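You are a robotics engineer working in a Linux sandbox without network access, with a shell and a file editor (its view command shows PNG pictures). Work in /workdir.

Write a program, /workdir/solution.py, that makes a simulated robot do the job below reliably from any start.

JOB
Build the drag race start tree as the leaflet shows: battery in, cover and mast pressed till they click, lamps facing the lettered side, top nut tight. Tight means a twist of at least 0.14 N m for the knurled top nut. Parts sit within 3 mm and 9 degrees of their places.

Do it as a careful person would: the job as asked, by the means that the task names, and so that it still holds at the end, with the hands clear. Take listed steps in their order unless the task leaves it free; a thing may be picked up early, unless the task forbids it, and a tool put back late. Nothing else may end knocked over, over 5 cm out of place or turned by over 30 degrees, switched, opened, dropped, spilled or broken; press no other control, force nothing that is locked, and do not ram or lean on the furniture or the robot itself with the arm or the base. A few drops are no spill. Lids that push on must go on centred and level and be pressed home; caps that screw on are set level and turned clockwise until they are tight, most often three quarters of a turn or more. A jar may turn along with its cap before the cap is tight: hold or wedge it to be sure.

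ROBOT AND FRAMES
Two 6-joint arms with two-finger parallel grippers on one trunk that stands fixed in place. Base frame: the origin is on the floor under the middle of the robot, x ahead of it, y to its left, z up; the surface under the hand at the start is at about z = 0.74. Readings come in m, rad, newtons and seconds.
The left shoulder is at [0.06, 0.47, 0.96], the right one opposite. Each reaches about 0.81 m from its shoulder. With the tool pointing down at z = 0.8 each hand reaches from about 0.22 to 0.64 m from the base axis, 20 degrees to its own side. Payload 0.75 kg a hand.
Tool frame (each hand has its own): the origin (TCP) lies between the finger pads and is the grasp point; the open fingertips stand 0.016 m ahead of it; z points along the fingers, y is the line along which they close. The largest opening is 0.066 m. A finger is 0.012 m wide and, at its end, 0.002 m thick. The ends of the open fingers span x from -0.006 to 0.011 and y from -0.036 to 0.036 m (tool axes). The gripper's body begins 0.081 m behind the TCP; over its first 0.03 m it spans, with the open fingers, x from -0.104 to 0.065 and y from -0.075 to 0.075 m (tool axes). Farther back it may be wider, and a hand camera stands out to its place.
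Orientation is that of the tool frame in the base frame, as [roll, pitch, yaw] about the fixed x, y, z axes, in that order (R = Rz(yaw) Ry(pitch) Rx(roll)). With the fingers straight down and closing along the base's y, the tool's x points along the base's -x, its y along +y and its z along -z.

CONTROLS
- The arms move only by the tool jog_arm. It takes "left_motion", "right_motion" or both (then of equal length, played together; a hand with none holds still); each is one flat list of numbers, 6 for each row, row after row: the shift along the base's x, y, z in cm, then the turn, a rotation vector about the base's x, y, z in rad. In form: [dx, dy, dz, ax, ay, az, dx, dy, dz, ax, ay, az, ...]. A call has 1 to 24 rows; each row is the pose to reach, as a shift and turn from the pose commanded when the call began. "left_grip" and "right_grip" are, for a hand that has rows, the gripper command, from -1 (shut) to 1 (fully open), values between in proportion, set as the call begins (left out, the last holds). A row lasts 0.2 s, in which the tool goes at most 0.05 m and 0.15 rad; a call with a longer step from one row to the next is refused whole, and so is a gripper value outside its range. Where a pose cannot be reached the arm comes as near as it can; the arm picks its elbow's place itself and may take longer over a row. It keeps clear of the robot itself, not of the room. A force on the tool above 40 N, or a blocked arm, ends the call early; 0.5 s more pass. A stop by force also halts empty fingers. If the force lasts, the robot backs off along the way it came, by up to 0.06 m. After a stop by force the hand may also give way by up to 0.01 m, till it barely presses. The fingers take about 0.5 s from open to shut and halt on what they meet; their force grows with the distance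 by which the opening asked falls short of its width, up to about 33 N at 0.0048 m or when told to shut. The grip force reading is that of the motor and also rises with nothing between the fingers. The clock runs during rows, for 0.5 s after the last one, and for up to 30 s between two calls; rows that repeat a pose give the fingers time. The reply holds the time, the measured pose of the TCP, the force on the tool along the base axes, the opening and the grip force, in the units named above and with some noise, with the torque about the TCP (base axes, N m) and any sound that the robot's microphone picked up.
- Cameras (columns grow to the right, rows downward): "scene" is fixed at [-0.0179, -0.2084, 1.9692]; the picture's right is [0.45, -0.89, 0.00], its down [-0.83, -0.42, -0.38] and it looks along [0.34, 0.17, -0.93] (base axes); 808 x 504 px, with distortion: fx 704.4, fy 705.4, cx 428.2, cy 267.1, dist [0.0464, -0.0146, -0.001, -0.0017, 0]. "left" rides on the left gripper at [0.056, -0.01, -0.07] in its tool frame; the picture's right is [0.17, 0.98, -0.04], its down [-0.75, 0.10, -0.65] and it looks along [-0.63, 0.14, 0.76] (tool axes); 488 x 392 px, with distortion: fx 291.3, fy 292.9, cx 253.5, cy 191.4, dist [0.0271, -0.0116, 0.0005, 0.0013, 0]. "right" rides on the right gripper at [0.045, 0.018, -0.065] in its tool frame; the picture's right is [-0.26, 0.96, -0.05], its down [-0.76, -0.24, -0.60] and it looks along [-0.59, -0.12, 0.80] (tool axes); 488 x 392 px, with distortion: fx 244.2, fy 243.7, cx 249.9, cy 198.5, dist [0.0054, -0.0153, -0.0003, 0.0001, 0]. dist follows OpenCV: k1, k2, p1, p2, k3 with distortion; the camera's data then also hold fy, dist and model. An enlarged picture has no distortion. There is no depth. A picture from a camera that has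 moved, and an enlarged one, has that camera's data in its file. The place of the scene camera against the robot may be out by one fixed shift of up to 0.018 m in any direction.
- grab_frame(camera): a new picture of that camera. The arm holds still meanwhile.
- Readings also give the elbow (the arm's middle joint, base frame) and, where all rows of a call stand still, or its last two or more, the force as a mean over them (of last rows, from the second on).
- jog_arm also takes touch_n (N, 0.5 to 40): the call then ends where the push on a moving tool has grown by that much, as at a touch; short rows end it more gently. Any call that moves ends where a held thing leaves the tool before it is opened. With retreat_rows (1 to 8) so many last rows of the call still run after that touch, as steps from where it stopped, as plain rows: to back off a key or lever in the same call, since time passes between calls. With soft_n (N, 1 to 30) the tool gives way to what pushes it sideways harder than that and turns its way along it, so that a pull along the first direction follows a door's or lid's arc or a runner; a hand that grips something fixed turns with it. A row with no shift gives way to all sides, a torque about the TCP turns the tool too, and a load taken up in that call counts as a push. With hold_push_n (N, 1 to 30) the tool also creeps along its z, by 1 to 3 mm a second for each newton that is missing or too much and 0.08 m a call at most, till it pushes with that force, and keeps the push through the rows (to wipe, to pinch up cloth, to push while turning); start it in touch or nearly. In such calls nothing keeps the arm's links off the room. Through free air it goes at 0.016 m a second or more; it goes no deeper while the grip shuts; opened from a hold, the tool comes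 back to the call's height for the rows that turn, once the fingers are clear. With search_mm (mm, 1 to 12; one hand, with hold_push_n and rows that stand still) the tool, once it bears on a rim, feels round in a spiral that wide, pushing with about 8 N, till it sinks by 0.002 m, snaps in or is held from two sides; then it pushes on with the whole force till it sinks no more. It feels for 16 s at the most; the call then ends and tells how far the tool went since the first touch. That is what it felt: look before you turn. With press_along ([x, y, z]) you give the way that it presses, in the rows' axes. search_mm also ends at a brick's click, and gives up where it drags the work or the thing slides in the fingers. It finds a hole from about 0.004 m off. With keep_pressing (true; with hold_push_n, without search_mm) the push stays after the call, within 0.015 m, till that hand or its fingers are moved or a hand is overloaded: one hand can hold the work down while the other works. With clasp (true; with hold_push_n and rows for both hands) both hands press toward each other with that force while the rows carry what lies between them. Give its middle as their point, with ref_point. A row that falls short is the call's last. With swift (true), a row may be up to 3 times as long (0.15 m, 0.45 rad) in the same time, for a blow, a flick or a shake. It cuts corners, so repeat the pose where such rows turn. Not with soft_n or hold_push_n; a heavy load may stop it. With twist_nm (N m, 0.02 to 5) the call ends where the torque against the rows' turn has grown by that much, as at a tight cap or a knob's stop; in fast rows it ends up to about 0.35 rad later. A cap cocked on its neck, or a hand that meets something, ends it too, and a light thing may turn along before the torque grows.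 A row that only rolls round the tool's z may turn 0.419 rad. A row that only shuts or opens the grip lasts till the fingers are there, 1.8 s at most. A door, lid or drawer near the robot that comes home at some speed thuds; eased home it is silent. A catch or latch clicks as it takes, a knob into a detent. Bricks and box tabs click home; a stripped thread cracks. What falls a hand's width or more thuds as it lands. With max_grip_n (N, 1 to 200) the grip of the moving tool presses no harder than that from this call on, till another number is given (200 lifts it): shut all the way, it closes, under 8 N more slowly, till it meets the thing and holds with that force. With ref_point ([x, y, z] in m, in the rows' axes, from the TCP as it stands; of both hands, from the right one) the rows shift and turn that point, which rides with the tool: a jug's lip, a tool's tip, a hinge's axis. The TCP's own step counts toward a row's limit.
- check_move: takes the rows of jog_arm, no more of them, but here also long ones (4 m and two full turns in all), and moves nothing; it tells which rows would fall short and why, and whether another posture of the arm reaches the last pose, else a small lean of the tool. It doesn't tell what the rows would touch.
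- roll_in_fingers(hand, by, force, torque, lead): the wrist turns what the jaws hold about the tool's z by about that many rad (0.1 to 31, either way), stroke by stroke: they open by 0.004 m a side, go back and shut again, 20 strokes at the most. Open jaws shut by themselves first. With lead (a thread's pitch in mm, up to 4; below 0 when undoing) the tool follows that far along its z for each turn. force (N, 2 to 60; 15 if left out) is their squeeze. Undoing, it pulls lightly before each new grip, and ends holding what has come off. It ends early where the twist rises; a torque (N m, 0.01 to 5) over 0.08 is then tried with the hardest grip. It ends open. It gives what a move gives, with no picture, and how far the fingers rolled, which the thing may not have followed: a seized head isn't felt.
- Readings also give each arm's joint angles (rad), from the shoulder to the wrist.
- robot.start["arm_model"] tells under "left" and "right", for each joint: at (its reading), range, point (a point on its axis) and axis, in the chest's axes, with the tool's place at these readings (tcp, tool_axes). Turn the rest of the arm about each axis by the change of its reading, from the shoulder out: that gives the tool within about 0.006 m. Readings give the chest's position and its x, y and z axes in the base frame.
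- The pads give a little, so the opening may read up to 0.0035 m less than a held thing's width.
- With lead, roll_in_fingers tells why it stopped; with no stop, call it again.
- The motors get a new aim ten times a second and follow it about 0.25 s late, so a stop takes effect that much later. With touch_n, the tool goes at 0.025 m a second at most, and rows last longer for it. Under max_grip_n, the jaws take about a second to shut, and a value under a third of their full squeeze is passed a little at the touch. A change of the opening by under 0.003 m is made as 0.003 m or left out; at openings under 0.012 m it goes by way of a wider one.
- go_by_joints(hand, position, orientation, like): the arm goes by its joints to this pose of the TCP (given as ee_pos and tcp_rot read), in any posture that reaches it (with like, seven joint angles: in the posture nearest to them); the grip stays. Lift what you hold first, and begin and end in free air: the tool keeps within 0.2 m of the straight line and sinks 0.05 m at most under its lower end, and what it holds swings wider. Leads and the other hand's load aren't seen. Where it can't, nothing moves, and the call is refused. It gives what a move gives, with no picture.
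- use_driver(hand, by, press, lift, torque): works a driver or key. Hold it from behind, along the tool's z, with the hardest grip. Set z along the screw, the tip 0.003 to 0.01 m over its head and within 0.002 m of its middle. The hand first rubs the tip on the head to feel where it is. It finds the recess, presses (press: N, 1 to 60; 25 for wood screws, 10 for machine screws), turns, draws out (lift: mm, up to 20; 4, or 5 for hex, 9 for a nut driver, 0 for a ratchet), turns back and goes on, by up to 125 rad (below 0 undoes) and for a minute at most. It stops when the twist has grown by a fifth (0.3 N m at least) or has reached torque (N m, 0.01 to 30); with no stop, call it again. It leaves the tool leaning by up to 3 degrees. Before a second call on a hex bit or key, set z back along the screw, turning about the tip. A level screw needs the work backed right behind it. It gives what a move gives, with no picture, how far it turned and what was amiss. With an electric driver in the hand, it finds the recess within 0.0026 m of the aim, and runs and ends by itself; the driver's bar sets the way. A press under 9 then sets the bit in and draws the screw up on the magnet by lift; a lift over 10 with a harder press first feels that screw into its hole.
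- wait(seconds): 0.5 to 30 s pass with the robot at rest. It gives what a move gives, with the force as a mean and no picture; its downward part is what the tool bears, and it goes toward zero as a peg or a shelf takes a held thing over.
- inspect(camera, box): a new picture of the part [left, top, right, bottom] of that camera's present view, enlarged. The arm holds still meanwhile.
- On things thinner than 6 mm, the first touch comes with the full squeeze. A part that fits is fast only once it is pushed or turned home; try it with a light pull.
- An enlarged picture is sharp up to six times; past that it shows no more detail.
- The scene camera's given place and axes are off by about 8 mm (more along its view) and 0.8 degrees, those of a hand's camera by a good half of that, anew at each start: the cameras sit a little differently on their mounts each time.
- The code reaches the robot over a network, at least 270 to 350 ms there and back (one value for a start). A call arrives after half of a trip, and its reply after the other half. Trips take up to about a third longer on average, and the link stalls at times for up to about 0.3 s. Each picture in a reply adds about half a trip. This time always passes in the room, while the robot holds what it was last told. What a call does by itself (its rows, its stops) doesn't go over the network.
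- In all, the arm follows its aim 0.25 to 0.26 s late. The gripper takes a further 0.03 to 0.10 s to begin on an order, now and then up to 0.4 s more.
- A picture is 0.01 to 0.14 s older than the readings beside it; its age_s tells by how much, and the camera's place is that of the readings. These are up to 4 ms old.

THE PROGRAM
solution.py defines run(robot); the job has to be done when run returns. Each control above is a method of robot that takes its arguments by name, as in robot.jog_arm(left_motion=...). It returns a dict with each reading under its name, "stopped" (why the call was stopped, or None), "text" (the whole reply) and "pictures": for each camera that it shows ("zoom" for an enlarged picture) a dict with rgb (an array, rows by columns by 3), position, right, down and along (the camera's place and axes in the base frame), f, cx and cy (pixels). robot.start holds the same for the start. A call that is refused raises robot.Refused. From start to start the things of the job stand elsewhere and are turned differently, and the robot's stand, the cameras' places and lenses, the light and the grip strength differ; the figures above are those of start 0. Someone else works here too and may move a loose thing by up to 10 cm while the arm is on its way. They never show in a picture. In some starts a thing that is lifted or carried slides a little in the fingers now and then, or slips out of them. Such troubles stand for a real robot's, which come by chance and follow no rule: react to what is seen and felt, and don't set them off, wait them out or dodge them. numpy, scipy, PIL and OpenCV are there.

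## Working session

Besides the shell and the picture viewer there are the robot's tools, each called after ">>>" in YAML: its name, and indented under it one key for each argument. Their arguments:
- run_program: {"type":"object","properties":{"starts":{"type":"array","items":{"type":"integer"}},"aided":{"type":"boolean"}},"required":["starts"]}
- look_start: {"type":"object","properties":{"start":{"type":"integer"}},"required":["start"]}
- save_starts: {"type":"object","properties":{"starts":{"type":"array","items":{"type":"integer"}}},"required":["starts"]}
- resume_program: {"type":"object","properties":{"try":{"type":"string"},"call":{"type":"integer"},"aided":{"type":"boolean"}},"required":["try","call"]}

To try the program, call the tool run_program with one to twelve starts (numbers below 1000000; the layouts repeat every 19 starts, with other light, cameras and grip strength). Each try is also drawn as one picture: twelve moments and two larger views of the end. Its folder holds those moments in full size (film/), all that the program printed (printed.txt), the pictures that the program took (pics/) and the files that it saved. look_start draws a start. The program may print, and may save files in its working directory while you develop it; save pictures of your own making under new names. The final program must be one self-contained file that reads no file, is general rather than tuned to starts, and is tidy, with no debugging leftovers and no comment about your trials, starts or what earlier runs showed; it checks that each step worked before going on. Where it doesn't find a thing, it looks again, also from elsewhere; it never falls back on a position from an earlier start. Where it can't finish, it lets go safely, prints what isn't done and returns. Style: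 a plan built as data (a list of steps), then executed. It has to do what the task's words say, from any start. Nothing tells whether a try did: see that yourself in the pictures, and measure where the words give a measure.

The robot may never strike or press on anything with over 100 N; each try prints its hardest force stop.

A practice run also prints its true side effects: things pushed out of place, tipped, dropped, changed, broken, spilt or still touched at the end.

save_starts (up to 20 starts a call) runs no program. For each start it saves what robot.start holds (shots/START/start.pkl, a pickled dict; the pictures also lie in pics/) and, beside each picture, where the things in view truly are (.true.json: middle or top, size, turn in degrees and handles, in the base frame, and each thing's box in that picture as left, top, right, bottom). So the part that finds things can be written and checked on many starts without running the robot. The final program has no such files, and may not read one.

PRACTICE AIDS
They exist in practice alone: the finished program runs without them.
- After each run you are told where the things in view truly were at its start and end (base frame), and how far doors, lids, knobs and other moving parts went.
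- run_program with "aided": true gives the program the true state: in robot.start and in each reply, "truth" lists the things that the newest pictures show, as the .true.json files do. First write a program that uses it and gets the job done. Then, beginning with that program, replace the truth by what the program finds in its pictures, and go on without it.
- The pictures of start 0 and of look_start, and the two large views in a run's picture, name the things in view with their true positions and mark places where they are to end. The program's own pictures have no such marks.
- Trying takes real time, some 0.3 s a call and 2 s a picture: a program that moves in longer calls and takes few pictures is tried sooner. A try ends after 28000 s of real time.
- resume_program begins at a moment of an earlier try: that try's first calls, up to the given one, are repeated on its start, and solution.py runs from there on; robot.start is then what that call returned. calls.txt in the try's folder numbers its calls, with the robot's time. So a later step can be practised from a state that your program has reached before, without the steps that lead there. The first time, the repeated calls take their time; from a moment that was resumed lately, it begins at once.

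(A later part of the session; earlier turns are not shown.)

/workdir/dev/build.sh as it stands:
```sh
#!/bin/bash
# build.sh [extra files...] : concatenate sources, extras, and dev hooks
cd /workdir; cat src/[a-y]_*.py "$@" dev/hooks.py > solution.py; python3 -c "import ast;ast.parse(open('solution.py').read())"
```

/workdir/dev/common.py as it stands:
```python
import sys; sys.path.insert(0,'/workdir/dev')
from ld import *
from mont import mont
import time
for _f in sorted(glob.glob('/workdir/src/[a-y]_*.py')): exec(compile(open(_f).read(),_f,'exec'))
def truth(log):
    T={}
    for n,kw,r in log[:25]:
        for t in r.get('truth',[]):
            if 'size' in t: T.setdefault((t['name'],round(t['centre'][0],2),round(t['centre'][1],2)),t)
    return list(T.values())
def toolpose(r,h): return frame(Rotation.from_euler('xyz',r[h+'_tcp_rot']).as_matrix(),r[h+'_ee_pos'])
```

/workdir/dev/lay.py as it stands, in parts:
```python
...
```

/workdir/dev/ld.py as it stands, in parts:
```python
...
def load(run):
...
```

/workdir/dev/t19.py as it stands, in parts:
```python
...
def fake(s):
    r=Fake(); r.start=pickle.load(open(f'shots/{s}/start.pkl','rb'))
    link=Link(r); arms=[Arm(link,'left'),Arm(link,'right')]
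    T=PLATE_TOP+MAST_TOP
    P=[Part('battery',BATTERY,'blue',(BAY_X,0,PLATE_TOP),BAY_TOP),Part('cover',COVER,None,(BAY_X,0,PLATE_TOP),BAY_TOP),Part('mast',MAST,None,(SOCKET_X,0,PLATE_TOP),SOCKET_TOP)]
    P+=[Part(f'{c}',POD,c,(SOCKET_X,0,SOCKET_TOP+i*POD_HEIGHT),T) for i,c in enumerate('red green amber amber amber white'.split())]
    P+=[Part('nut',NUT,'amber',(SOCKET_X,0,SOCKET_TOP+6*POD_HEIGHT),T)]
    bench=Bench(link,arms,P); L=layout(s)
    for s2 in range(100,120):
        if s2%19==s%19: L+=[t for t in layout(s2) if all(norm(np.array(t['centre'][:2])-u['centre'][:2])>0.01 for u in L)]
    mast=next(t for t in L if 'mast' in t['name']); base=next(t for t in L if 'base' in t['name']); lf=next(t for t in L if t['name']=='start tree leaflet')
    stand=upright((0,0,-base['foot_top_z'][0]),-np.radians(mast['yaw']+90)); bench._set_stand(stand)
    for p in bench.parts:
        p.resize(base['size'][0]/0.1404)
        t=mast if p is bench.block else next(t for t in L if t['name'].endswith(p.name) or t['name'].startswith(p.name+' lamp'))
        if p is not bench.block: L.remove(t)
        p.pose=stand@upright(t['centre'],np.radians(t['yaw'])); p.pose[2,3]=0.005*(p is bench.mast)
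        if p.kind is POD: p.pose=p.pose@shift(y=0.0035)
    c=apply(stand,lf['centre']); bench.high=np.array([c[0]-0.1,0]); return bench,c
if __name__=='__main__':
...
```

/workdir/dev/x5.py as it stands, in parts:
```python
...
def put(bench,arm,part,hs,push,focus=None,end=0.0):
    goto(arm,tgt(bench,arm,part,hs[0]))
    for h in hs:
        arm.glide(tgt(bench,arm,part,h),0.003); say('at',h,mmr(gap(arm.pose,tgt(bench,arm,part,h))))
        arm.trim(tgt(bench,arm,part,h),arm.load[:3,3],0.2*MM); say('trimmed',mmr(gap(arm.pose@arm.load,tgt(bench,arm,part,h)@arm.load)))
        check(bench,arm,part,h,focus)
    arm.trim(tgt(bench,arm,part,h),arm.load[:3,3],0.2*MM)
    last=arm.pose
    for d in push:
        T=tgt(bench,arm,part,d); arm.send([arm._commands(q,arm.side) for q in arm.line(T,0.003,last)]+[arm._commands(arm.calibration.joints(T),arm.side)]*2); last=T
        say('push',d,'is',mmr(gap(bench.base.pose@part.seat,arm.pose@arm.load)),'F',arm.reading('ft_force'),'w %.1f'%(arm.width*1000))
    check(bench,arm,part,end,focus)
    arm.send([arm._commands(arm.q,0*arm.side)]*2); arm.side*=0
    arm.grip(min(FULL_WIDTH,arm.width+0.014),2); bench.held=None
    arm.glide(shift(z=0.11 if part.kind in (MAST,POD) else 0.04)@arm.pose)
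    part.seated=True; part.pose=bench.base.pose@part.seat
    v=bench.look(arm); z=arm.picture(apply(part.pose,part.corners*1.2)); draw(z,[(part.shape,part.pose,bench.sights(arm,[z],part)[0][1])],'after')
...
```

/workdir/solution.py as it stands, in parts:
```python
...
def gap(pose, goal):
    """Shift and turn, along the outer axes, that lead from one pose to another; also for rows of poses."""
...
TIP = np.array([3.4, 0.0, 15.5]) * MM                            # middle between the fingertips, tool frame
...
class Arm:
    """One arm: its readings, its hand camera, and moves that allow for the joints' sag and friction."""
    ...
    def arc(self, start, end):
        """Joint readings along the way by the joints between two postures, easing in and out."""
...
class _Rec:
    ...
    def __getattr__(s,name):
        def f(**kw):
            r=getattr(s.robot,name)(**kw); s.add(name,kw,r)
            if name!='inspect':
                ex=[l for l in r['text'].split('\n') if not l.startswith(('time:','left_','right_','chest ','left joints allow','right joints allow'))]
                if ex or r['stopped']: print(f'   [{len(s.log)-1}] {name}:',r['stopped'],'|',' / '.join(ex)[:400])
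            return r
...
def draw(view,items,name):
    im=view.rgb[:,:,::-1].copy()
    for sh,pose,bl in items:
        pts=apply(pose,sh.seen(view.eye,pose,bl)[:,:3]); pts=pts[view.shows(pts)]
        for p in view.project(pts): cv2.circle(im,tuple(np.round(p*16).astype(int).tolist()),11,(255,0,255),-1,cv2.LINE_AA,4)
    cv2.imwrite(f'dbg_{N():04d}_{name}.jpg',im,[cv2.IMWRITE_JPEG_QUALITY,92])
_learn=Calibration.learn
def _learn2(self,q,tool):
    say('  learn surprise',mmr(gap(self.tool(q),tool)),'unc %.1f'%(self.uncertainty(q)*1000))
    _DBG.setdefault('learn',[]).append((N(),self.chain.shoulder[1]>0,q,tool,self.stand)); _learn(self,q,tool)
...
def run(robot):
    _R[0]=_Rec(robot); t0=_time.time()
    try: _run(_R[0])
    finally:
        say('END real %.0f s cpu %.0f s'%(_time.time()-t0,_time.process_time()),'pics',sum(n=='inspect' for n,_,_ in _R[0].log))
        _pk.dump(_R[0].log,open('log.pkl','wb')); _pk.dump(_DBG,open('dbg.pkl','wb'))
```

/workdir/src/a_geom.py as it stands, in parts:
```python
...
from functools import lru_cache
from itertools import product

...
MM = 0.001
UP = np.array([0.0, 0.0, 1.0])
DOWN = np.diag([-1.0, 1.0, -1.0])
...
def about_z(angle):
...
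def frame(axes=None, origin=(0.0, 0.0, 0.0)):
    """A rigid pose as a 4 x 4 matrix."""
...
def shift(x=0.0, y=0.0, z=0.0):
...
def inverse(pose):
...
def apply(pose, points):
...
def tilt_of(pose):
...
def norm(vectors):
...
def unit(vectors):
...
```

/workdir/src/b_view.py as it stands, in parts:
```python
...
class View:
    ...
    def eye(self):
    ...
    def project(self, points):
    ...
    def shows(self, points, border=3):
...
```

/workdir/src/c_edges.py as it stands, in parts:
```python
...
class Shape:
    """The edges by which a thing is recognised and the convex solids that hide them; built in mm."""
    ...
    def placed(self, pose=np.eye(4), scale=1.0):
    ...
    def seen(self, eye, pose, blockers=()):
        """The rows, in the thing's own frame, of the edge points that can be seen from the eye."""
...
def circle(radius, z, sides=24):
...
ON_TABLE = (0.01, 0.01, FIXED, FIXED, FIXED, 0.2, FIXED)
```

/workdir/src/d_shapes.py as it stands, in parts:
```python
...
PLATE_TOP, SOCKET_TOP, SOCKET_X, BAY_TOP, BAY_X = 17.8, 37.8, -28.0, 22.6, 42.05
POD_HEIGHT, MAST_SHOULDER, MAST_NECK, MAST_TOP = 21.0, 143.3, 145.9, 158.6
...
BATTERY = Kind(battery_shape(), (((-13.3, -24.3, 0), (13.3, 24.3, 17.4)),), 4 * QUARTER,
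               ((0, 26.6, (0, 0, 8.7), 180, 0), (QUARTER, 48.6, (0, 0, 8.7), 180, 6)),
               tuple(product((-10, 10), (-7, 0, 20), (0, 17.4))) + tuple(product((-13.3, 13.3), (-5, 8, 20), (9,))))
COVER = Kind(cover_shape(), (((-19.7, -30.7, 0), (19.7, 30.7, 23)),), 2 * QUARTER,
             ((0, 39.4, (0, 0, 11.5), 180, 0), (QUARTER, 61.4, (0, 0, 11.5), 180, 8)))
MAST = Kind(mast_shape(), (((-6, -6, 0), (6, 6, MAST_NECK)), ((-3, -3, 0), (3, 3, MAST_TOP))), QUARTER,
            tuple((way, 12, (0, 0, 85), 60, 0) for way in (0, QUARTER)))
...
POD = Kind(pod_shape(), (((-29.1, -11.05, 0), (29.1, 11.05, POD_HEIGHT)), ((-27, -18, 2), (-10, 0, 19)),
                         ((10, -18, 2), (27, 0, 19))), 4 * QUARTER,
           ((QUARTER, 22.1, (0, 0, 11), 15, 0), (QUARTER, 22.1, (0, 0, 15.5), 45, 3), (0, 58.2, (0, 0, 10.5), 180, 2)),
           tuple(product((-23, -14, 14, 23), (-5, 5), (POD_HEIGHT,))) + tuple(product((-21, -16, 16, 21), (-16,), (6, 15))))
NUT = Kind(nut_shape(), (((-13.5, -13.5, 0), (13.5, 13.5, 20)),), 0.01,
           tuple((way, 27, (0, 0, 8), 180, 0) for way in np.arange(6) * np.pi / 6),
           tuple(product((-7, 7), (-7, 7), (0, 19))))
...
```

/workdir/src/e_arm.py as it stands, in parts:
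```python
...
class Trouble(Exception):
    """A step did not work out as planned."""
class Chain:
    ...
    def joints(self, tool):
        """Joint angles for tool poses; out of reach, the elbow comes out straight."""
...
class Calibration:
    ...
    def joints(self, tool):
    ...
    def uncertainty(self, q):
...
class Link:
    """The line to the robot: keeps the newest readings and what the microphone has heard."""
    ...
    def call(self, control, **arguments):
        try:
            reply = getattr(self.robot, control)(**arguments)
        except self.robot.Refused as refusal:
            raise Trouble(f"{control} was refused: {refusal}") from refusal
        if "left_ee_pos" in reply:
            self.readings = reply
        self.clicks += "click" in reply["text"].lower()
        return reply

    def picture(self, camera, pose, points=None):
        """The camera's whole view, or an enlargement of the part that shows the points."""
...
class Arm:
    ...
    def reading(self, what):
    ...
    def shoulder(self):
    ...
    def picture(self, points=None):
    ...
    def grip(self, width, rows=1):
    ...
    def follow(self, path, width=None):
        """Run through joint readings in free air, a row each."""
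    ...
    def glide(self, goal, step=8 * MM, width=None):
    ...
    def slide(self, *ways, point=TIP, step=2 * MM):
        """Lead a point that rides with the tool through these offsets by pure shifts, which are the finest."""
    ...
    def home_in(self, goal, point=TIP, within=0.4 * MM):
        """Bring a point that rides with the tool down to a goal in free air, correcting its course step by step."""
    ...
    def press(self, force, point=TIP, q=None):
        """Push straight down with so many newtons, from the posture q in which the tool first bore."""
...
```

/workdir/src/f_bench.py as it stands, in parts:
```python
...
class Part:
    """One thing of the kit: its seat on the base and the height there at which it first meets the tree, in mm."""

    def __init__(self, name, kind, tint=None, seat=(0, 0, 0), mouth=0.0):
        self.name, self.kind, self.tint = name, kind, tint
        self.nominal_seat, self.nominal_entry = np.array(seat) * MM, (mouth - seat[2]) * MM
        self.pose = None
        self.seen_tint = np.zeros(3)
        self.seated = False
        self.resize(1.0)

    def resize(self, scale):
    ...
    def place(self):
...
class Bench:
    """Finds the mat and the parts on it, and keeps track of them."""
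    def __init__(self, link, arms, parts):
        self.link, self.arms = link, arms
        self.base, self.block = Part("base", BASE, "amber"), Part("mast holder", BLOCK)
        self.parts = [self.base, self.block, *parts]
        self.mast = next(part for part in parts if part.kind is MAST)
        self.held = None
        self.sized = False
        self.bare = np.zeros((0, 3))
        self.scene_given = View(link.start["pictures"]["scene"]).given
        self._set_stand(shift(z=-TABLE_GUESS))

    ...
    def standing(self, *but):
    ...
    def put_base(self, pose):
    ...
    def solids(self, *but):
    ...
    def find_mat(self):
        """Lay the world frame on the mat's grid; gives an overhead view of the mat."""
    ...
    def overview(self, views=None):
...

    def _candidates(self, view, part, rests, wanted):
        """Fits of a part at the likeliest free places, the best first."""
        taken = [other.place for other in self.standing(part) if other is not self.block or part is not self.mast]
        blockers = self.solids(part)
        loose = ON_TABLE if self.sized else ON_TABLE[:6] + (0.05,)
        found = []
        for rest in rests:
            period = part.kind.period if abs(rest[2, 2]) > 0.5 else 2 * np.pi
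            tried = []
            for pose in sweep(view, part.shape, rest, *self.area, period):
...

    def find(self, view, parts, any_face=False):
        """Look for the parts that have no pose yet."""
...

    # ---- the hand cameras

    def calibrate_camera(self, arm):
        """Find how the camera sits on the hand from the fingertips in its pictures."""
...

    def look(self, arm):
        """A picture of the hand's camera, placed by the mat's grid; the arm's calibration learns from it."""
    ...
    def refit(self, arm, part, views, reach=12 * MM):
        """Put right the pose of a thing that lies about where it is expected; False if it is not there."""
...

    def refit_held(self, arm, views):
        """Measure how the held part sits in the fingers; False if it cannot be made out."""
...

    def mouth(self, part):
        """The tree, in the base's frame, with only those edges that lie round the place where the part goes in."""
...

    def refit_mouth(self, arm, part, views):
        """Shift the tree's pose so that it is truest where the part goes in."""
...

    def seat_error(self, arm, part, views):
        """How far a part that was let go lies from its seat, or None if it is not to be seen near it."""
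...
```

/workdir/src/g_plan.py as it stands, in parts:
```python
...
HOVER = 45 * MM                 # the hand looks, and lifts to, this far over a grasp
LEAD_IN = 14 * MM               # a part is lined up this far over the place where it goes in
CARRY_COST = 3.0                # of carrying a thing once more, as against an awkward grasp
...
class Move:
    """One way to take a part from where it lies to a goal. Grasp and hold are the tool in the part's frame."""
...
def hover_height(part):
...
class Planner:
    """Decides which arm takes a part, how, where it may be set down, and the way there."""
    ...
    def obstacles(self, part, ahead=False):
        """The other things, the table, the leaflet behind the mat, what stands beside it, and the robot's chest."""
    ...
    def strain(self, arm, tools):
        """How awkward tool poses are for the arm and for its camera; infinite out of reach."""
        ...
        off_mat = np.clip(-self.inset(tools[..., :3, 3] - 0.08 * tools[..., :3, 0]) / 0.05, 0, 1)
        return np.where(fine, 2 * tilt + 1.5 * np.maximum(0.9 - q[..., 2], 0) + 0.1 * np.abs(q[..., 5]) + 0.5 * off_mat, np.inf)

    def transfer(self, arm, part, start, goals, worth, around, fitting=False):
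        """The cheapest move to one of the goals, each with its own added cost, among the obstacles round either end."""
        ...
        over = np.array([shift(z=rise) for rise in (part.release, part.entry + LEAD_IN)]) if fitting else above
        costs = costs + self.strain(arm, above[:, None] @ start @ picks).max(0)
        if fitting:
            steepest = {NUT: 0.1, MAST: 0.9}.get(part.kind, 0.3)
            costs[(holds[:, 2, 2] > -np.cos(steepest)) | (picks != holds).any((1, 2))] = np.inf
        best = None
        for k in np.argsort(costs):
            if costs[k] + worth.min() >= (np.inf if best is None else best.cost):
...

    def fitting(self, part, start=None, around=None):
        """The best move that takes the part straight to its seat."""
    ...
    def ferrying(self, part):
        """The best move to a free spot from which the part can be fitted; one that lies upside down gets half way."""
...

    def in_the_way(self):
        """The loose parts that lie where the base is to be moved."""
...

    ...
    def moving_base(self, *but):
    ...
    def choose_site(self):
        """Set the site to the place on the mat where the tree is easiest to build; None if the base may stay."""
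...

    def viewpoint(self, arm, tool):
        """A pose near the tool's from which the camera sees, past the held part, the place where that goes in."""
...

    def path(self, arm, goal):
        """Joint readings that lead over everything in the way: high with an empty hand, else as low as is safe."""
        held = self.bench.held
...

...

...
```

```bash
cd /workdir && python3 - <<'E'
s=open('dev/t19.py').read()
s=s.replace("; lf=next(t for t in L if t['name']=='start tree leaflet')","")
s=s[:s.index("    c=apply(stand,lf")]+'''    m=bench.mast.place[:2]; bench.low=m+(-.2124,-.1016); bench.high=m+(.0816,.4424); return bench
def desc(m):
    if m is None: return 'NONE'
    return '%s%d/%d%s'%(m.arm.name[0],m.width*1000/m.part.scale,round(np.degrees(np.pi-tilt_of(m.grasp))),'L' if (m.grasp!=m.hold).any() else '')
if __name__=='__main__':
  for s in map(int,sys.argv[1:]):
    t0=time.time(); bench=fake(s); pl=Planner(bench); pl.choose_site(); o=[]; t1=time.time()
    def ferry(p):
        m=pl.ferrying(p); o.append('F:'+p.name+' '+desc(m))
        if m: p.pose=m.goal
    if pl.site is not None:
        for p in pl.in_the_way(): ferry(p)
        m=pl.moving_base(); g=gap(bench.base.pose,pl.site); o.append('BASE %dmm %ddeg '%(norm(g[:3])*1000,np.degrees(g[5]))+desc(m)); bench.put_base(pl.site); pl.site=None
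    for p in bench.parts[2:]:
        if p.kind is not MAST and pl.fitting(p) is None: ferry(p)
    o.append('||')
    for p in bench.parts[2:]:
        o.append(desc(pl.fitting(p))); p.seated=True; bench.put_base(bench.base.pose)
    print(s,'%.0f+%.0fs'%(t1-t0,time.time()-t1),'r=%.2f'%norm((bench.mast.place-bench.arms[1].shoulder)[:2]),' '.join(o),flush=True)
'''
open('dev/t19.py','w').write(s)
E
export OMP_NUM_THREADS=1 OPENBLAS_NUM_THREADS=1; (python3 dev/t19.py $(seq 0 9) > tmp/a.txt 2>&1 &  python3 dev/t19.py $(seq 10 18) > tmp/b.txt 2>&1; wait); cat tmp/a.txt tmp/b.txt
```

```text
0 11+4s r=0.49 F:battery r48/11L F:red l22/0 F:green l22/15 F:amber l22/0 F:amber l22/15 F:white l22/0 F:nut r27/32L || r26/0 r61/15 r12/15 r22/0 r22/0 r22/15 r22/0 r22/0 r22/0 r27/0
1 9+1s r=0.46 || r26/0 r39/0 r12/0 r22/15 r22/0 r22/15 r22/0 r22/0 r22/0 r27/0
2 10+5s r=0.44 BASE 219mm -59deg l28/30 F:battery l26/0 F:red l22/15 F:green l22/0 F:white r58/30 F:nut l26/0 || r26/0 r61/15 r12/0 r22/0 r22/0 r22/15 r22/0 r22/0 r22/0 r26/0
3 11+4s r=0.45 F:white r22/0 BASE 202mm -30deg r28/15 F:battery l26/15 F:amber l22/0 F:amber r22/46L F:amber r22/32L F:nut r27/15 || r26/0 r39/0 r12/0 r22/0 r22/15 r22/15 r22/0 r22/0 r22/0 r27/0
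4 8+3s r=0.81 F:cover r39/0 F:nut l27/30 || l26/0 l39/0 l12/45 l22/15 l22/0 l22/0 l22/15 l22/0 l22/15 l27/0
5 7+6s r=0.46 F:battery l26/0 F:green r58/30 F:white l58/15 || r26/0 r39/0 r12/0 r22/0 r22/0 r22/0 r22/15 r22/0 r22/0 r27/0
6 8+3s r=0.39 F:amber l58/30 || r26/15 r39/0 r12/0 r22/0 r22/15 r22/0 r22/0 r22/0 r22/15 r27/0
7 8+4s r=0.43 F:battery l26/30 F:nut r27/30 || r26/0 r39/15 r12/0 r22/0 r22/0 r22/15 r22/15 r22/0 r22/0 r27/0
8 9+7s r=0.49 F:amber r22/0 BASE 177mm 0deg l28/15 F:cover l61/30 F:white l22/0 F:nut l27/0 || r26/0 r39/0 r12/0 r22/15 l22/15 r22/0 l22/15 r22/0 r22/0 r27/0
9 8+3s r=0.53 BASE 376mm -60deg l28/0 F:battery l26/15 F:cover l39/32L F:amber NONE F:nut l27/46L || r26/0 r39/0 r12/15 r22/0 l22/15 NONE l22/15 l22/15 l22/15 r27/0
10 6+3s r=0.42 F:amber r22/0 BASE 223mm 0deg r28/15 F:battery l26/0 F:red l22/15 F:amber l22/0 F:amber l58/30 || r26/0 r39/0 r12/0 r22/15 r58/15 r22/15 r22/0 r22/15 r22/0 r27/0
11 7+5s r=0.51 F:cover r39/15 BASE 165mm -30deg r28/45 F:battery l26/0 F:red l22/0 F:amber l22/15 F:amber l22/0 F:white NONE || r26/0 r39/0 r12/0 r22/0 r22/0 r22/0 r22/0 r22/15 NONE r27/0
12 8+4s r=0.26 F:white l22/0 F:nut l27/0 || r26/0 r39/0 r12/0 r22/0 r22/0 r22/0 r22/0 r22/0 r22/0 r27/0
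13 10+4s r=0.50 BASE 91mm 0deg r28/0 F:green l22/0 F:nut l27/0 || r26/0 r61/15 r12/0 r22/0 r22/0 r22/0 r22/0 r22/0 r22/0 r27/0
14 9+7s r=0.51 BASE 49mm -30deg r28/0 F:red l22/0 F:green l22/0 F:amber l22/15 F:amber NONE F:amber r58/30 || r48/15 r39/0 r12/0 r22/0 r22/0 r22/0 NONE r22/0 r22/0 r27/0
15 7+2s r=0.55 F:battery r26/0 BASE 156mm 0deg l28/45 || r26/0 r39/0 r12/15 r22/0 l22/15 l22/15 l22/15 r22/0 l22/15 r27/0
16 8+4s r=0.43 F:green l22/0 F:nut r27/15 || r26/0 r39/15 r12/0 r22/0 r22/0 r22/0 r22/0 r22/0 r22/0 r27/0
17 6+3s r=0.56 F:amber l22/0 BASE 135mm 0deg l28/15 || l26/15 r39/0 r12/0 l22/0 r22/15 l22/0 r22/15 l22/0 r58/0 r27/0
18 9+1s r=0.53 BASE 110mm 0deg r28/15 || l26/0 l39/0 r12/0 r22/0 l22/0 l22/0 r58/15 l58/15 l22/0 l27/0
```

```bash
cd /workdir && python3 - <<'E'
p='src/g_plan.py'; s=open(p).read()
s=s.replace('''        return np.where(fine, 2 * tilt + 1.5 * np.maximum(0.9 - q[..., 2], 0) + 0.1 * np.abs(q[..., 5]) + 0.5 * off_mat, np.inf)
''','''        cost = 2 * tilt + 5 * tilt ** 2 + 1.5 * np.maximum(0.9 - q[..., 2], 0) + 0.1 * np.abs(q[..., 5]) + 0.5 * off_mat
        return np.where(fine, cost, np.inf)
''')
s=s.replace('''        costs = costs + self.strain(arm, above[:, None] @ start @ picks).max(0)
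        if fitting:
            steepest = {NUT: 0.1, MAST: 0.9}.get(part.kind, 0.3)
            costs[(holds[:, 2, 2] > -np.cos(steepest)) | (picks != holds).any((1, 2))] = np.inf
''','''        if fitting:
            steepest = {NUT: 0.1, MAST: 0.9}.get(part.kind, 0.3)
            costs = np.where((holds[:, 2, 2] < -np.cos(steepest)) & (costs < CARRY_COST), costs, np.inf)
        costs = costs + self.strain(arm, above[:, None] @ start @ picks).max(0)
''')
s=s.replace('''    def in_the_way(self):''','''    def shut_in(self, part):
        """Whether the growing tree will keep both hands from taking the part where it lies."""
        around = (self.obstacles(part, ahead=True),) * 2
        return not any(self.transfer(arm, part, part.pose, part.pose[None], np.zeros(1), around) for arm in self.bench.arms)

    def in_the_way(self):''')
s=s.replace('''    def viewpoint(self''','''    def lookouts(self, arm):
        """Poses from which the hand's camera looks over the mat."""
        low, high = self.bench.low + 0.06, self.bench.high - 0.1
        near = np.clip(arm.shoulder[:2], low, high)
        for spot, swing, height in ((near, 0, 0.25), ((high[0], near[1]), 0.3, 0.22), ((low + high) / 2, -0.7, 0.23)):
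            way = spot - arm.shoulder[:2]
            spot = arm.shoulder[:2] + unit(way) * np.clip(norm(way), 0.3, 0.5)
            way = (low + high) / 2 + (0.05, 0) - spot
            yield frame(about_z(np.arctan2(way[1], way[0]) - swing * np.sign(arm.chain.shoulder[1])) @ DOWN, (*spot, height))

    def viewpoint(self''')
open(p,'w').write(s)

p='src/f_bench.py'; s=open(p).read()
s=s.replace('''    # ---- the hand cameras
''','''    def review(self, view):
        """Look anew for what is missing or no longer lies where it did; what is merely hidden keeps its place."""
        doubted = [(part, part.pose) for part in self.standing(self.block) if not part.seated and
                   fit([(view, self.solids(part))], part.shape, part.pose, ON_TABLE, reaches=(3, 2, 1, 0.5)).share < 0.45]
        for part, _ in doubted:
            part.pose = None
        self.find(view, self.missing(), any_face=True)
        for part, pose in doubted:
            if part.pose is None:
                part.pose = pose

    def forget(self, part):
        """Note that a part is not where it was thought to be."""
        self.refuted.append((part.kind, part.place))
        part.pose = None

    def missing(self):
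        return [part for part in self.parts if part.pose is None and part is not self.held]

    # ---- the hand cameras
''')
s=s.replace('''        self.sized = False
''','''        self.sized = False
        self.refuted = []
''',1)
s=s.replace('''        blockers = self.solids(part)
        loose =''','''        taken += [place for kind, place in self.refuted[-2:] if kind is part.kind and self.refuted.count is None]
        blockers = self.solids(part)
        loose =''') if False else s
open(p,'w').write(s)
E
cat > src/h_build.py <<'E'

# ---------------------------------------------------------------- the work

class Builder:
    """Carries out the steps. Each can be begun anew after a Trouble, from whatever state that left."""

    def __init__(self, robot, parts):
        self.link = Link(robot)
        self.arms = [Arm(self.link, name) for name in ("left", "right")]
        self.bench = Bench(self.link, self.arms, parts)
        self.planner = Planner(self.bench)
        self.arm = None        # the arm that is out over the mat
        self.move = None       # the move that is under way

    # ---- getting about and looking

    @staticmethod
    def parked(arm):
        side = np.sign(arm.chain.shoulder[1])
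        return arm.chain.joints(frame(about_z(1.4 * side) @ DOWN, (0.1, 0.75 * side, 1.03)))

    def use(self, arm):
        """Only one arm at a time is out over the mat."""
        if self.arm not in (None, arm):
            self.travel(self.arm.calibration.tool(self.parked(self.arm)))
        self.arm = arm

    def travel(self, goal, width=None):
        self.arm.follow(self.planner.path(self.arm, goal), width)

    def look_round(self, arm):
        """Look over the mat with a hand's camera, till the arm is calibrated and nothing is missing."""
        bench = self.bench
        for pose in self.planner.lookouts(arm):
            if len(arm.calibration.samples) < 3 or bench.missing():
                self.use(arm)
                self.travel(pose)
                view = bench.look(arm)
                if bench.missing():
                    bench.find(bench.overview([view]), bench.missing(), any_face=self.move is not None)

    def search(self):
        if self.bench.held is None:
            self.use(None)
        self.bench.review(self.bench.overview())
        for arm in self.arms if self.bench.held is None else [self.arm]:
            self.look_round(arm)

    def close_look(self, *points):
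        return [self.bench.look(self.arm), self.arm.picture(np.vstack(points))]

    def locate(self, part, views):
        if not self.bench.refit(self.arm, part, views):
            self.bench.forget(part)
            raise Trouble(f"the {part.name} is not where it was")

    # ---- taking and setting down

    def pick(self, move):
        arm, part, planned = move.arm, move.part, move.part.pose
        self.move = move
        self.use(arm)
        self.travel(shift(z=hover_height(part)) @ planned @ move.grasp, move.opening)
        self.locate(part, [self.bench.look(arm)])
        if part.pose is None or norm(gap(planned, part.pose) / (0.008, 0.008, 0.008, 0.2, 0.2, 0.2)) > 1:
            raise Trouble(f"the {part.name} lies otherwise than it seemed")
        tool = part.pose @ move.grasp
        arm.glide(shift(z=22 * MM) @ tool)
        arm.home_in(apply(tool, TIP) + 13 * MM * UP, within=1.2 * MM)
        arm.home_in(apply(tool, TIP), within=0.8 * MM)
        arm.grip(0, rows=3)
        if not -4 * MM < arm.width - move.width < 3 * MM:
            raise Trouble(f"the fingers did not close on the {part.name}")
        arm.load = shift(*apply(inverse(arm.pose), apply(tool, TIP)) * (1, 0, 1) - TIP) @ inverse(move.hold)
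        self.bench.held = part
        arm.slide(30 * MM * UP, step=4 * MM)

    def let_go(self, pose):
        """Open the fingers on a part that has come to lie at this pose, and draw the hand off upward."""
        arm, part = self.arm, self.move.part
        arm.press(0)
        arm.grip(self.move.opening, rows=2)
        self.bench.held, part.pose = None, pose
        self.draw_off()

    def draw_off(self):
        arm, part = self.arm, self.move.part
        rise = max(hover_height(part), part.entry - part.release if part.seated else 0)
        arm.slide(15 * MM * UP, step=3 * MM)
        arm.glide(shift(z=rise - 15 * MM) @ arm.pose)

    def carry(self, move):
        """Take a part to another place on the mat."""
        arm, part = move.arm, move.part
        if self.bench.held is not part:
            self.pick(move)
        self.travel(shift(z=HOVER) @ move.goal @ inverse(arm.load))
        self.bench.refit_held(arm, [self.bench.look(arm)])
        arm.glide(shift(z=8 * MM) @ move.goal @ inverse(arm.load))
        arm.slide((move.goal[2, 3] - (arm.pose @ arm.load)[2, 3] - 4 * MM) * UP)
        self.let_go(move.goal)
        self.locate(part, [self.bench.look(arm)])

    def ferry(self, part):
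        move = self.planner.ferrying(part)
        if move is None:
            raise Trouble(f"no way was found to bring the {part.name} within reach")
        self.carry(move)

    def fetch(self, part):
        """Take the part in a grasp with which it can be fitted."""
        for _ in range(3):
            if self.bench.held is part:
                return
            move = self.planner.fitting(part)
            if move is not None:
                self.twin = inverse(self.bench.base.pose) @ move.goal
                return self.pick(move)
            self.ferry(part)
        raise Trouble(f"the {part.name} cannot be grasped")

    # ---- putting parts in

    def over_seat(self, height):
        return shift(z=height) @ self.bench.base.pose @ self.twin

    @property
    def height(self):
        """Of the held part over its seat."""
        return (self.arm.pose @ self.arm.load)[2, 3] - self.over_seat(0)[2, 3]

    def line_up(self, part):
        """Measure the held part and the tree in the same pictures, and bring the one right over the other."""
        arm, bench = self.arm, self.bench
        self.travel(self.planner.viewpoint(arm, self.over_seat(part.entry + LEAD_IN) @ inverse(arm.load)))
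        views = self.close_look(apply(arm.pose @ arm.load, np.minimum(part.corners, 0.04)),
                                apply(bench.base.pose, bench.mouth(part).rows[:, :3]))
        bench.refit_held(arm, views)
        self.locate(bench.base, views)
        bench.refit_mouth(arm, part, views)
        arm.glide(self.over_seat(part.entry + LEAD_IN - 3 * MM) @ inverse(arm.load), 4 * MM)
        arm.home_in(self.over_seat(part.entry + 2 * MM)[:3, 3], arm.load[:3, 3])

    def insert(self, part):
        """Take the part and lower it into its place."""
        self.fetch(part)
        arm, depth = self.arm, min(part.entry, 20 * MM)
        self.line_up(part)
        foot = arm.load[:3, 3]
        for goal in np.linspace(part.entry, part.entry - depth, 2 + int(depth / (8 * MM)))[1:]:
            arm.slide((goal - self.height - 3 * MM) * UP, point=foot)
            for radius in (1.0 * MM, 2.0 * MM, 3.0 * MM):
                if self.height > goal + 2 * MM:
                    arm.slide(*circle(radius, 0, 8), (radius, 0, 0), (0, 0, 0), point=foot)
            if self.height > goal + 2 * MM:
                arm.press(0)
                arm.slide((part.entry + LEAD_IN - self.height) * UP, point=foot)
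                raise Trouble(f"the {part.name} did not go in")
        if self.height > part.release + 2 * MM:
            arm.slide((part.release - self.height - 2 * MM) * UP, point=foot, step=5 * MM)

    def check_seat(self, part):
        seat = self.bench.base.pose @ part.seat
        self.let_go(seat)
        views = self.close_look(apply(seat, part.corners))
        self.locate(self.bench.base, views)
        error = self.bench.seat_error(self.arm, part, views)
        part.seated = True

    # ---- the steps

    def survey(self, _):
        if self.arm is None:
            for arm in self.arms:
                arm.follow(arm.arc(arm.q, self.parked(arm)))
            self.bench.find(self.bench.find_mat(), self.bench.parts)
        for arm in self.arms:
            self.look_round(arm)

    def make_room(self, _):
        """Bring the base within easy reach, and take aside what the tree would shut in."""
        planner = self.planner
        planner.choose_site()
        if planner.site is not None:
            for part in planner.in_the_way():
                self.ferry(part)
            move = planner.moving_base()
            planner.site = None
            self.carry(move)
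        for part in self.bench.standing(self.bench.base, self.bench.block, self.bench.mast):
            if planner.shut_in(part):
                self.ferry(part)

    def lay_in(self, part):
        self.insert(part)
        part.seated = True
        self.check_seat(part)

    def click_in(self, part):
        clicks = self.link.clicks
        self.insert(part)
        q = self.arm.q
        for force in (10, 18, 25, 31):
            if self.link.clicks == clicks:
                self.arm.press(force, q=q)
        part.seated = True
        self.check_seat(part)

    def screw_on(self, part):
        self.fetch(part)
        self.line_up(part)
E
cat > src/i_run.py <<'E'

# ---------------------------------------------------------------- the plan

LAMPS = ("red", "green", "amber", "amber", "amber", "white")     # from the foot of the mast up
TREE_TOP = PLATE_TOP + MAST_TOP
TRIES = 6


@dataclass
class Step:
    task: str
    action: Callable
    part: Part = None


def make_plan():
    return [
        Step("find the parts", Builder.survey),
        Step("bring the base within reach", Builder.make_room),
        Step("lay the battery in its bay", Builder.lay_in, Part("battery", BATTERY, "blue", (BAY_X, 0, PLATE_TOP), BAY_TOP)),
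        Step("press the cover on till it clicks", Builder.click_in, Part("cover", COVER, None, (BAY_X, 0, PLATE_TOP), BAY_TOP)),
        Step("press the mast in till it clicks", Builder.click_in, Part("mast", MAST, None, (SOCKET_X, 0, PLATE_TOP), SOCKET_TOP)),
        *(Step(f"slide on lamp pod {level + 1} ({tint})", Builder.lay_in,
               Part(f"{tint} pod", POD, tint, (SOCKET_X, 0, SOCKET_TOP + level * POD_HEIGHT), TREE_TOP))
          for level, tint in enumerate(LAMPS)),
        Step("screw the top nut tight", Builder.screw_on,
             Part("nut", NUT, "amber", (SOCKET_X, 0, SOCKET_TOP + len(LAMPS) * POD_HEIGHT), TREE_TOP)),
    ]


def carry_out(builder, step):
    for _ in range(TRIES):
        try:
            builder.recover(step.part)
            step.action(builder, step.part)
            return True
        except Trouble as trouble:
            print(f"{step.task}: {trouble}")
    return False


def run(robot):
    plan = make_plan()
    builder = Builder(robot, [step.part for step in plan if step.part])
    for index, step in enumerate(plan):
        if not carry_out(builder, step):
            print("Not done: " + "; ".join(step.task for step in plan[index:]))
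            break
E
python3 - <<'E'
p='/workdir/src/h_build.py'; s=open(p).read()
s=s.replace('''    # ---- the steps
''','''    def recover(self, part):
        """Set right what a Trouble may have left, and find what the next try needs."""
        bench = self.bench
        if bench.held is not None and self.arm.width < self.move.width - 6 * MM:
            bench.held.pose, bench.held = None, None
        if self.move is not None and bench.held is None and self.arm is not None and self.arm.reading("grip_force") > 10:
            self.arm.grip(self.move.opening, rows=2)
        if part is not None and (part in bench.missing() or bench.base.pose is None):
            self.search()
            if part in bench.missing() or bench.base.pose is None:
                raise Trouble("not found")

    # ---- the steps
''')
open(p,'w').write(s)
E
cat > dev/hooks.py <<'E'

# ---------------- dev hooks (not in the final program)
import pickle as _pk, time as _time, os as _os, traceback as _tb, copy as _copy
np.set_printoptions(precision=2,suppress=True,linewidth=170)
_R=[None]; _B=[None]; _ST={}; _OUT=[None]; _print=print; _SUM=[]
RESUME=globals().get('RESUME')
def _state():
    b=_B[0]; P=b.bench.parts
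    def enc(v):
        if isinstance(v,Part): return ('@part',P.index(v))
        if isinstance(v,Arm): return ('@arm',b.arms.index(v))
        if isinstance(v,Move): return ('@move',{k:enc(x) for k,x in v.__dict__.items()})
        if isinstance(v,Kind): return ('@kind',[p.kind for p in P].index(v))
        if isinstance(v,list): return [enc(x) for x in v]
        if isinstance(v,tuple): return tuple(enc(x) for x in v)
        return v.copy() if isinstance(v,np.ndarray) and v.size<700 else v
    return [{k:enc(v) for k,v in o.__dict__.items() if not isinstance(v,(Link,Bench,Planner,Chain,Calibration,Shape,_Rec)) and k not in('start','readings','twins','corners','boxes')} for o in _objs(b)]
def _objs(b): return [b,b.link,b.bench,b.planner,*b.arms,*[a.calibration for a in b.arms],*b.bench.parts]
def _restore(b,st):
    P=list(b.bench.parts); A=list(b.arms)
    def dec(v):
        if isinstance(v,tuple) and len(v)==2 and isinstance(v[0],str) and v[0][:1]=='@':
            return P[v[1]] if v[0]=='@part' else A[v[1]] if v[0]=='@arm' else P[v[1]].kind if v[0]=='@kind' else Move(**{k:dec(x) for k,x in v[1].items()})
        if isinstance(v,list): return [dec(x) for x in v]
        if isinstance(v,tuple): return tuple(dec(x) for x in v)
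        return v
    for o,d in zip(_objs(b),st): o.__dict__.update({k:dec(v) for k,v in d.items()})
    for p in P: p.resize(p.scale)
class _Rec:
    def __init__(s,robot):
        s.robot=robot; s.log=[]; s.start=robot.start; s.Refused=robot.Refused; s.n0=0; s.add('start',{},robot.start); s.truth=[]
    def add(s,name,kw,r):
        q={k:v for k,v in r.items() if k!='pictures'}
        q['pictures']={c:{k:v for k,v in p.items() if k!='rgb'} for c,p in r.get('pictures',{}).items()}
        s.log.append((name,kw,q))
    def __getattr__(s,name):
        def f(**kw):
            if _B[0] and hasattr(_B[0],'move'): _ST.setdefault(N(),_state())
            r=getattr(s.robot,name)(**kw); s.add(name,kw,r)
            if name=='inspect' and r.get('truth'): s.truth=r['truth']
            if name!='inspect':
                ex=[l for l in r['text'].split('\n') if not l.startswith(('time:','left_','right_','chest ','left joints allow','right joints allow'))]
                if ex or r['stopped']: say(f'   !{name}:',r['stopped'],'|',' / '.join(ex)[:400])
            return r
        return f
def N(): return len(_R[0].log)-1+_R[0].n0
def say(*a): _print(f'[{N()}]',*a,file=_OUT[0],flush=True)
def print(*a): say('PRINT',*a); _print(f'[{N()}]',*a)
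def mmr(g): return np.round(np.r_[g[:3]*1000,np.degrees(g[3:])],1)
def draw(view,items,name):
    im=view.rgb[:,:,::-1].copy()
    for (sh,pose,bl),col in zip(items,((255,0,255),(255,255,0),(0,255,0))):
        pts=apply(pose,sh.seen(view.eye,pose,bl)[:,:3]); pts=pts[view.shows(pts)]
        for p in view.project(pts): cv2.circle(im,tuple(np.round(p*16).astype(int).tolist()),11,col,-1,cv2.LINE_AA,4)
    cv2.imwrite(f'dbg_{N():04d}_{name}.jpg',im,[cv2.IMWRITE_JPEG_QUALITY,90])
def _wrap(cls,name,after=None,before=None):
    if not hasattr(cls,name): return
    old=getattr(cls,name)
    def f(self,*a,**k):
        c=before(self,*a,**k) if before else None
        r=old(self,*a,**k)
        if after: after(self,r,c,*a,**k)
        return r
    setattr(cls,name,f)
_fit=fit; _F=[]
def fit(*a,**k):
    r=_fit(*a,**k); _F.append((r,a[0],a[1])); del _F[:-12]; return r
def _fs(): return ' '.join('%.2f/%d'%(r.share,r.count) for r,_,_ in _F)
def _dr(name):
    if _F:
        r,S,sh=max(_F,key=lambda e:e[0].share); draw(S[-1][0],[(sh,r.pose,S[-1][1])],name.replace(' ','_'))
def _pre(x): _F.clear(); return x
def _desc(m): return None if m is None else '%s %s w%d tilt%d%s cost%.1f'%(m.part.name,m.arm.name,m.width*1000/m.part.scale,round(np.degrees(np.pi-tilt_of(m.grasp))),'L' if (m.grasp!=m.hold).any() else '',m.cost)
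_wrap(Calibration,'learn',before=lambda s,q,t:say('    learn',mmr(gap(s.tool(q),t)),'unc %.1f'%(s.uncertainty(q)*1000)))
_wrap(Bench,'refit',lambda s,r,c,arm,p,*a,**k:(say('  refit',p.name,r,_fs(),mmr(gap(c,p.pose)) if p.pose is not None else None),_dr('refit_'+p.name)),lambda s,arm,p,*a,**k:_pre(p.pose))
_wrap(Bench,'refit_held',lambda s,r,c,arm,*a:(say('  held',s.held.name,_fs(),mmr(gap(c,arm.load))),_dr('held')),lambda s,arm,*a:_pre(arm.load))
_wrap(Bench,'refit_mouth',lambda s,r,c,*a:(say('  mouth',_fs(),mmr(gap(c,s.base.pose))[:3]),_dr('mouth')),lambda s,*a:_pre(s.base.pose))
_wrap(Bench,'seat_error',lambda s,r,c,arm,p,*a:(say('  SEAT',p.name,_fs(),None if r is None else mmr(r)),_dr('seat')),lambda s,*a:_pre(0))
_wrap(Bench,'calibrate_camera',lambda s,r,c,arm:say('  mount',arm.name,_fs(),mmr(gap(c,arm.mount))),lambda s,arm:_pre(arm.mount))
_wrap(Bench,'_candidates',lambda s,r,c,v,p,*a:say('  cand',p.name,' '.join('%.2f/%d'%(x.share,x.count) for x in r)))
_wrap(Bench,'find',lambda s,r,c,v,*a,**k:(say('find: missing',[p.name for p in s.missing()],'scale %.3f'%s.base.scale),draw(v,[(sum((p.shape.placed(p.pose) for p in s.standing()),Shape()),np.eye(4),())],'find')))
_wrap(Builder,'pick',lambda s,r,c,m:say('picked w %.1f'%(m.arm.width*1000)),lambda s,m:say('PICK',_desc(m)))
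_wrap(Builder,'carry',before=lambda s,m:say('CARRY',m.part.name,mmr(gap(m.part.pose,m.goal))))
_wrap(Builder,'search',before=lambda s,*a:say('SEARCH'))
_IN=[0]
def _hb(s,*a,**k): _IN[0]=1; _F.clear(); return N()
def _ha(s,r,c,goal,point=TIP,**k): _IN[0]=0; say('  home_in',N()-c,'calls',(goal-apply(s.pose,point))*1000)
_wrap(Arm,'home_in',_ha,_hb)
def _sl(s,r,c,*a,**k):
    b=_B[0]
    if not _IN[0] and b.bench.held is not None and hasattr(b,'twin') and b.bench.base.pose is not None:
        g=gap(b.over_seat(0),s.pose@s.load)
        if norm(g[:2])<0.02: say('    ',c,mmr(g),'F',s.reading('ft_force'),'w %.1f'%(s.width*1000))
_wrap(Arm,'slide',_sl,lambda s,*a,**k:'slide' if len(a)==1 else 'WIGGLE')
_wrap(Arm,'press',_sl,lambda s,f,*a,**k:'press %d'%f)
_wrap(Builder,'__init__',before=lambda s,*a:_B.__setitem__(0,s))
_co=carry_out
def carry_out(b,step):
    say('=====',step.task,'t=%.0f'%b.link.readings['time']); _ST[N()]=_state(); return _co(b,step)
_run=run
def run(robot):
    _OUT[0]=open('trace.txt','w'); _R[0]=R=_Rec(robot); t0=_time.time()
    try:
        if RESUME:
            d,R.n0=RESUME; R.start=_pk.load(open(f'/workdir/runs/{d}/start.pkl','rb')); plan=make_plan()
            b=Builder(R,[s.part for s in plan if s.part]); _restore(b,_pk.load(open(f'/workdir/runs/{d}/states.pkl','rb'))[R.n0])
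            L=_pk.load(open(f'/workdir/runs/{d}/log.pkl','rb')); b.link.readings=robot.start if 'left_ee_pos' in robot.start else [r for _,_,r in L[:R.n0+1] if 'left_ee_pos' in r][-1]
            experiment(b,plan)
        else: _run(R)
    except Exception: say(_tb.format_exc()); raise
    finally:
        print('END real %.0f s cpu %.0f s'%(_time.time()-t0,_time.process_time()),'pics',sum(n=='inspect' for n,_,_ in R.log))
        _pk.dump(R.log,open('log.pkl','wb')); _pk.dump(_ST,open('states.pkl','wb')); _pk.dump(R.start,open('start.pkl','wb'))
E
sed -i 's/^from itertools import product/from itertools import product\nfrom typing import Callable/' src/a_geom.py; dev/build.sh; df -h /workdir | tail -1; du -sh runs
```

```text
/dev/vda        252G  1.9G   80G   3% /
328M	runs
```

>>> run_program:
  starts: [1]
  aided: true

```text
start 1: the program ran to its end; ended at 1027 s after 488 calls; force stops 0; side effects: tree nut is still touched; picture: runs/012_start1/film.png
truly, at the start (base frame, m): start tree base middle [0.464, -0.212, 0.768], turned 68.0 degrees; block battery middle [0.264, -0.178, 0.758], turned 173.0 degrees; red lamp pod middle [0.488, -0.027, 0.759], turned -131.0 degrees; green lamp pod middle [0.364, -0.122, 0.759], turned 171.0 degrees; amber lamp pod middle [0.426, 0.048, 0.759], turned -131.0 degrees; amber lamp pod middle [0.307, 0.054, 0.759], turned -141.0 degrees; amber lamp pod middle [0.3, -0.055, 0.759], turned -66.0 degrees; white lamp pod middle [0.353, -0.307, 0.759], turned -1.0 degrees; battery cover middle [0.348, -0.202, 0.76], turned -29.0 degrees; square mast middle [0.429, -0.354, 0.833], turned -100.0 degrees; knurled top nut middle [0.364, -0.024, 0.759], turned 11.0 degrees; boxed car middle [0.328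, -0.501, 0.762], turned -68.0 degrees; start tree leaflet middle [0.636, -0.24, 0.88], turned -99.0 degrees; flat teal box left side middle [0.346, -0.666, 0.749], turned to 0.0 degrees (shut 90.0, open 0.0); flat teal box left back ear middle [0.435, -0.682, 0.749], turned to 0.0 degrees (shut 90.0, open 0.0); flat teal box left lid wing middle [0.521, -0.706, 0.749], turned to 0.0 degrees (shut 90.0, open 0.0)
truly, at the end (base frame, m): start tree base middle [0.464, -0.212, 0.768], turned 68.0 degrees; red lamp pod middle [0.456, -0.241, 0.797], turned 69.0 degrees; green lamp pod middle [0.457, -0.241, 0.818], turned 69.0 degrees; amber lamp pod middle [0.457, -0.241, 0.839], turned 68.0 degrees; amber lamp pod middle [0.457, -0.241, 0.881], turned 67.0 degrees; amber lamp pod middle [0.456, -0.241, 0.86], turned 67.0 degrees; white lamp pod middle [0.457, -0.241, 0.902], turned 67.0 degrees; battery cover middle [0.479, -0.175, 0.778], turned 69.0 degrees; square mast middle [0.453, -0.239, 0.846], turned -22.0 degrees; knurled top nut middle [0.454, -0.239, 0.94], turned -8.0 degrees; start tree leaflet middle [0.636, -0.24, 0.88], turned -99.0 degrees; model workshop leaflet middle [0.824, -0.396, 0.88], turned 80.0 degrees
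truly, parts that move: flat teal box left side turns from 90 (shut) to 0 (open) degrees: 0 at the start, 0 to 0 on the way, 0 at the end; flat teal box left back ear turns from 90 (shut) to 0 (open) degrees: 0 at the start, 0 to 0 on the way, 0 at the end; flat teal box left lid wing turns from 90 (shut) to 0 (open) degrees: 0 at the start, 0 to 0 on the way, 0 at the end; flat teal box back wall turns from 90 (shut) to 0 (open) degrees: -0 at the start, -0 to -0 on the way, -0 at the end
[103] press the cover on till it clicks: the cover did not go in
[117] press the cover on till it clicks: the cover did not go in
[132] press the cover on till it clicks: the cover did not go in
[147] press the cover on till it clicks: the cover did not go in
[427] slide on lamp pod 6 (white): the white pod did not go in
[445] slide on lamp pod 6 (white): the white pod did not go in
[488] END real 1033 s cpu 55 s pics 81
```

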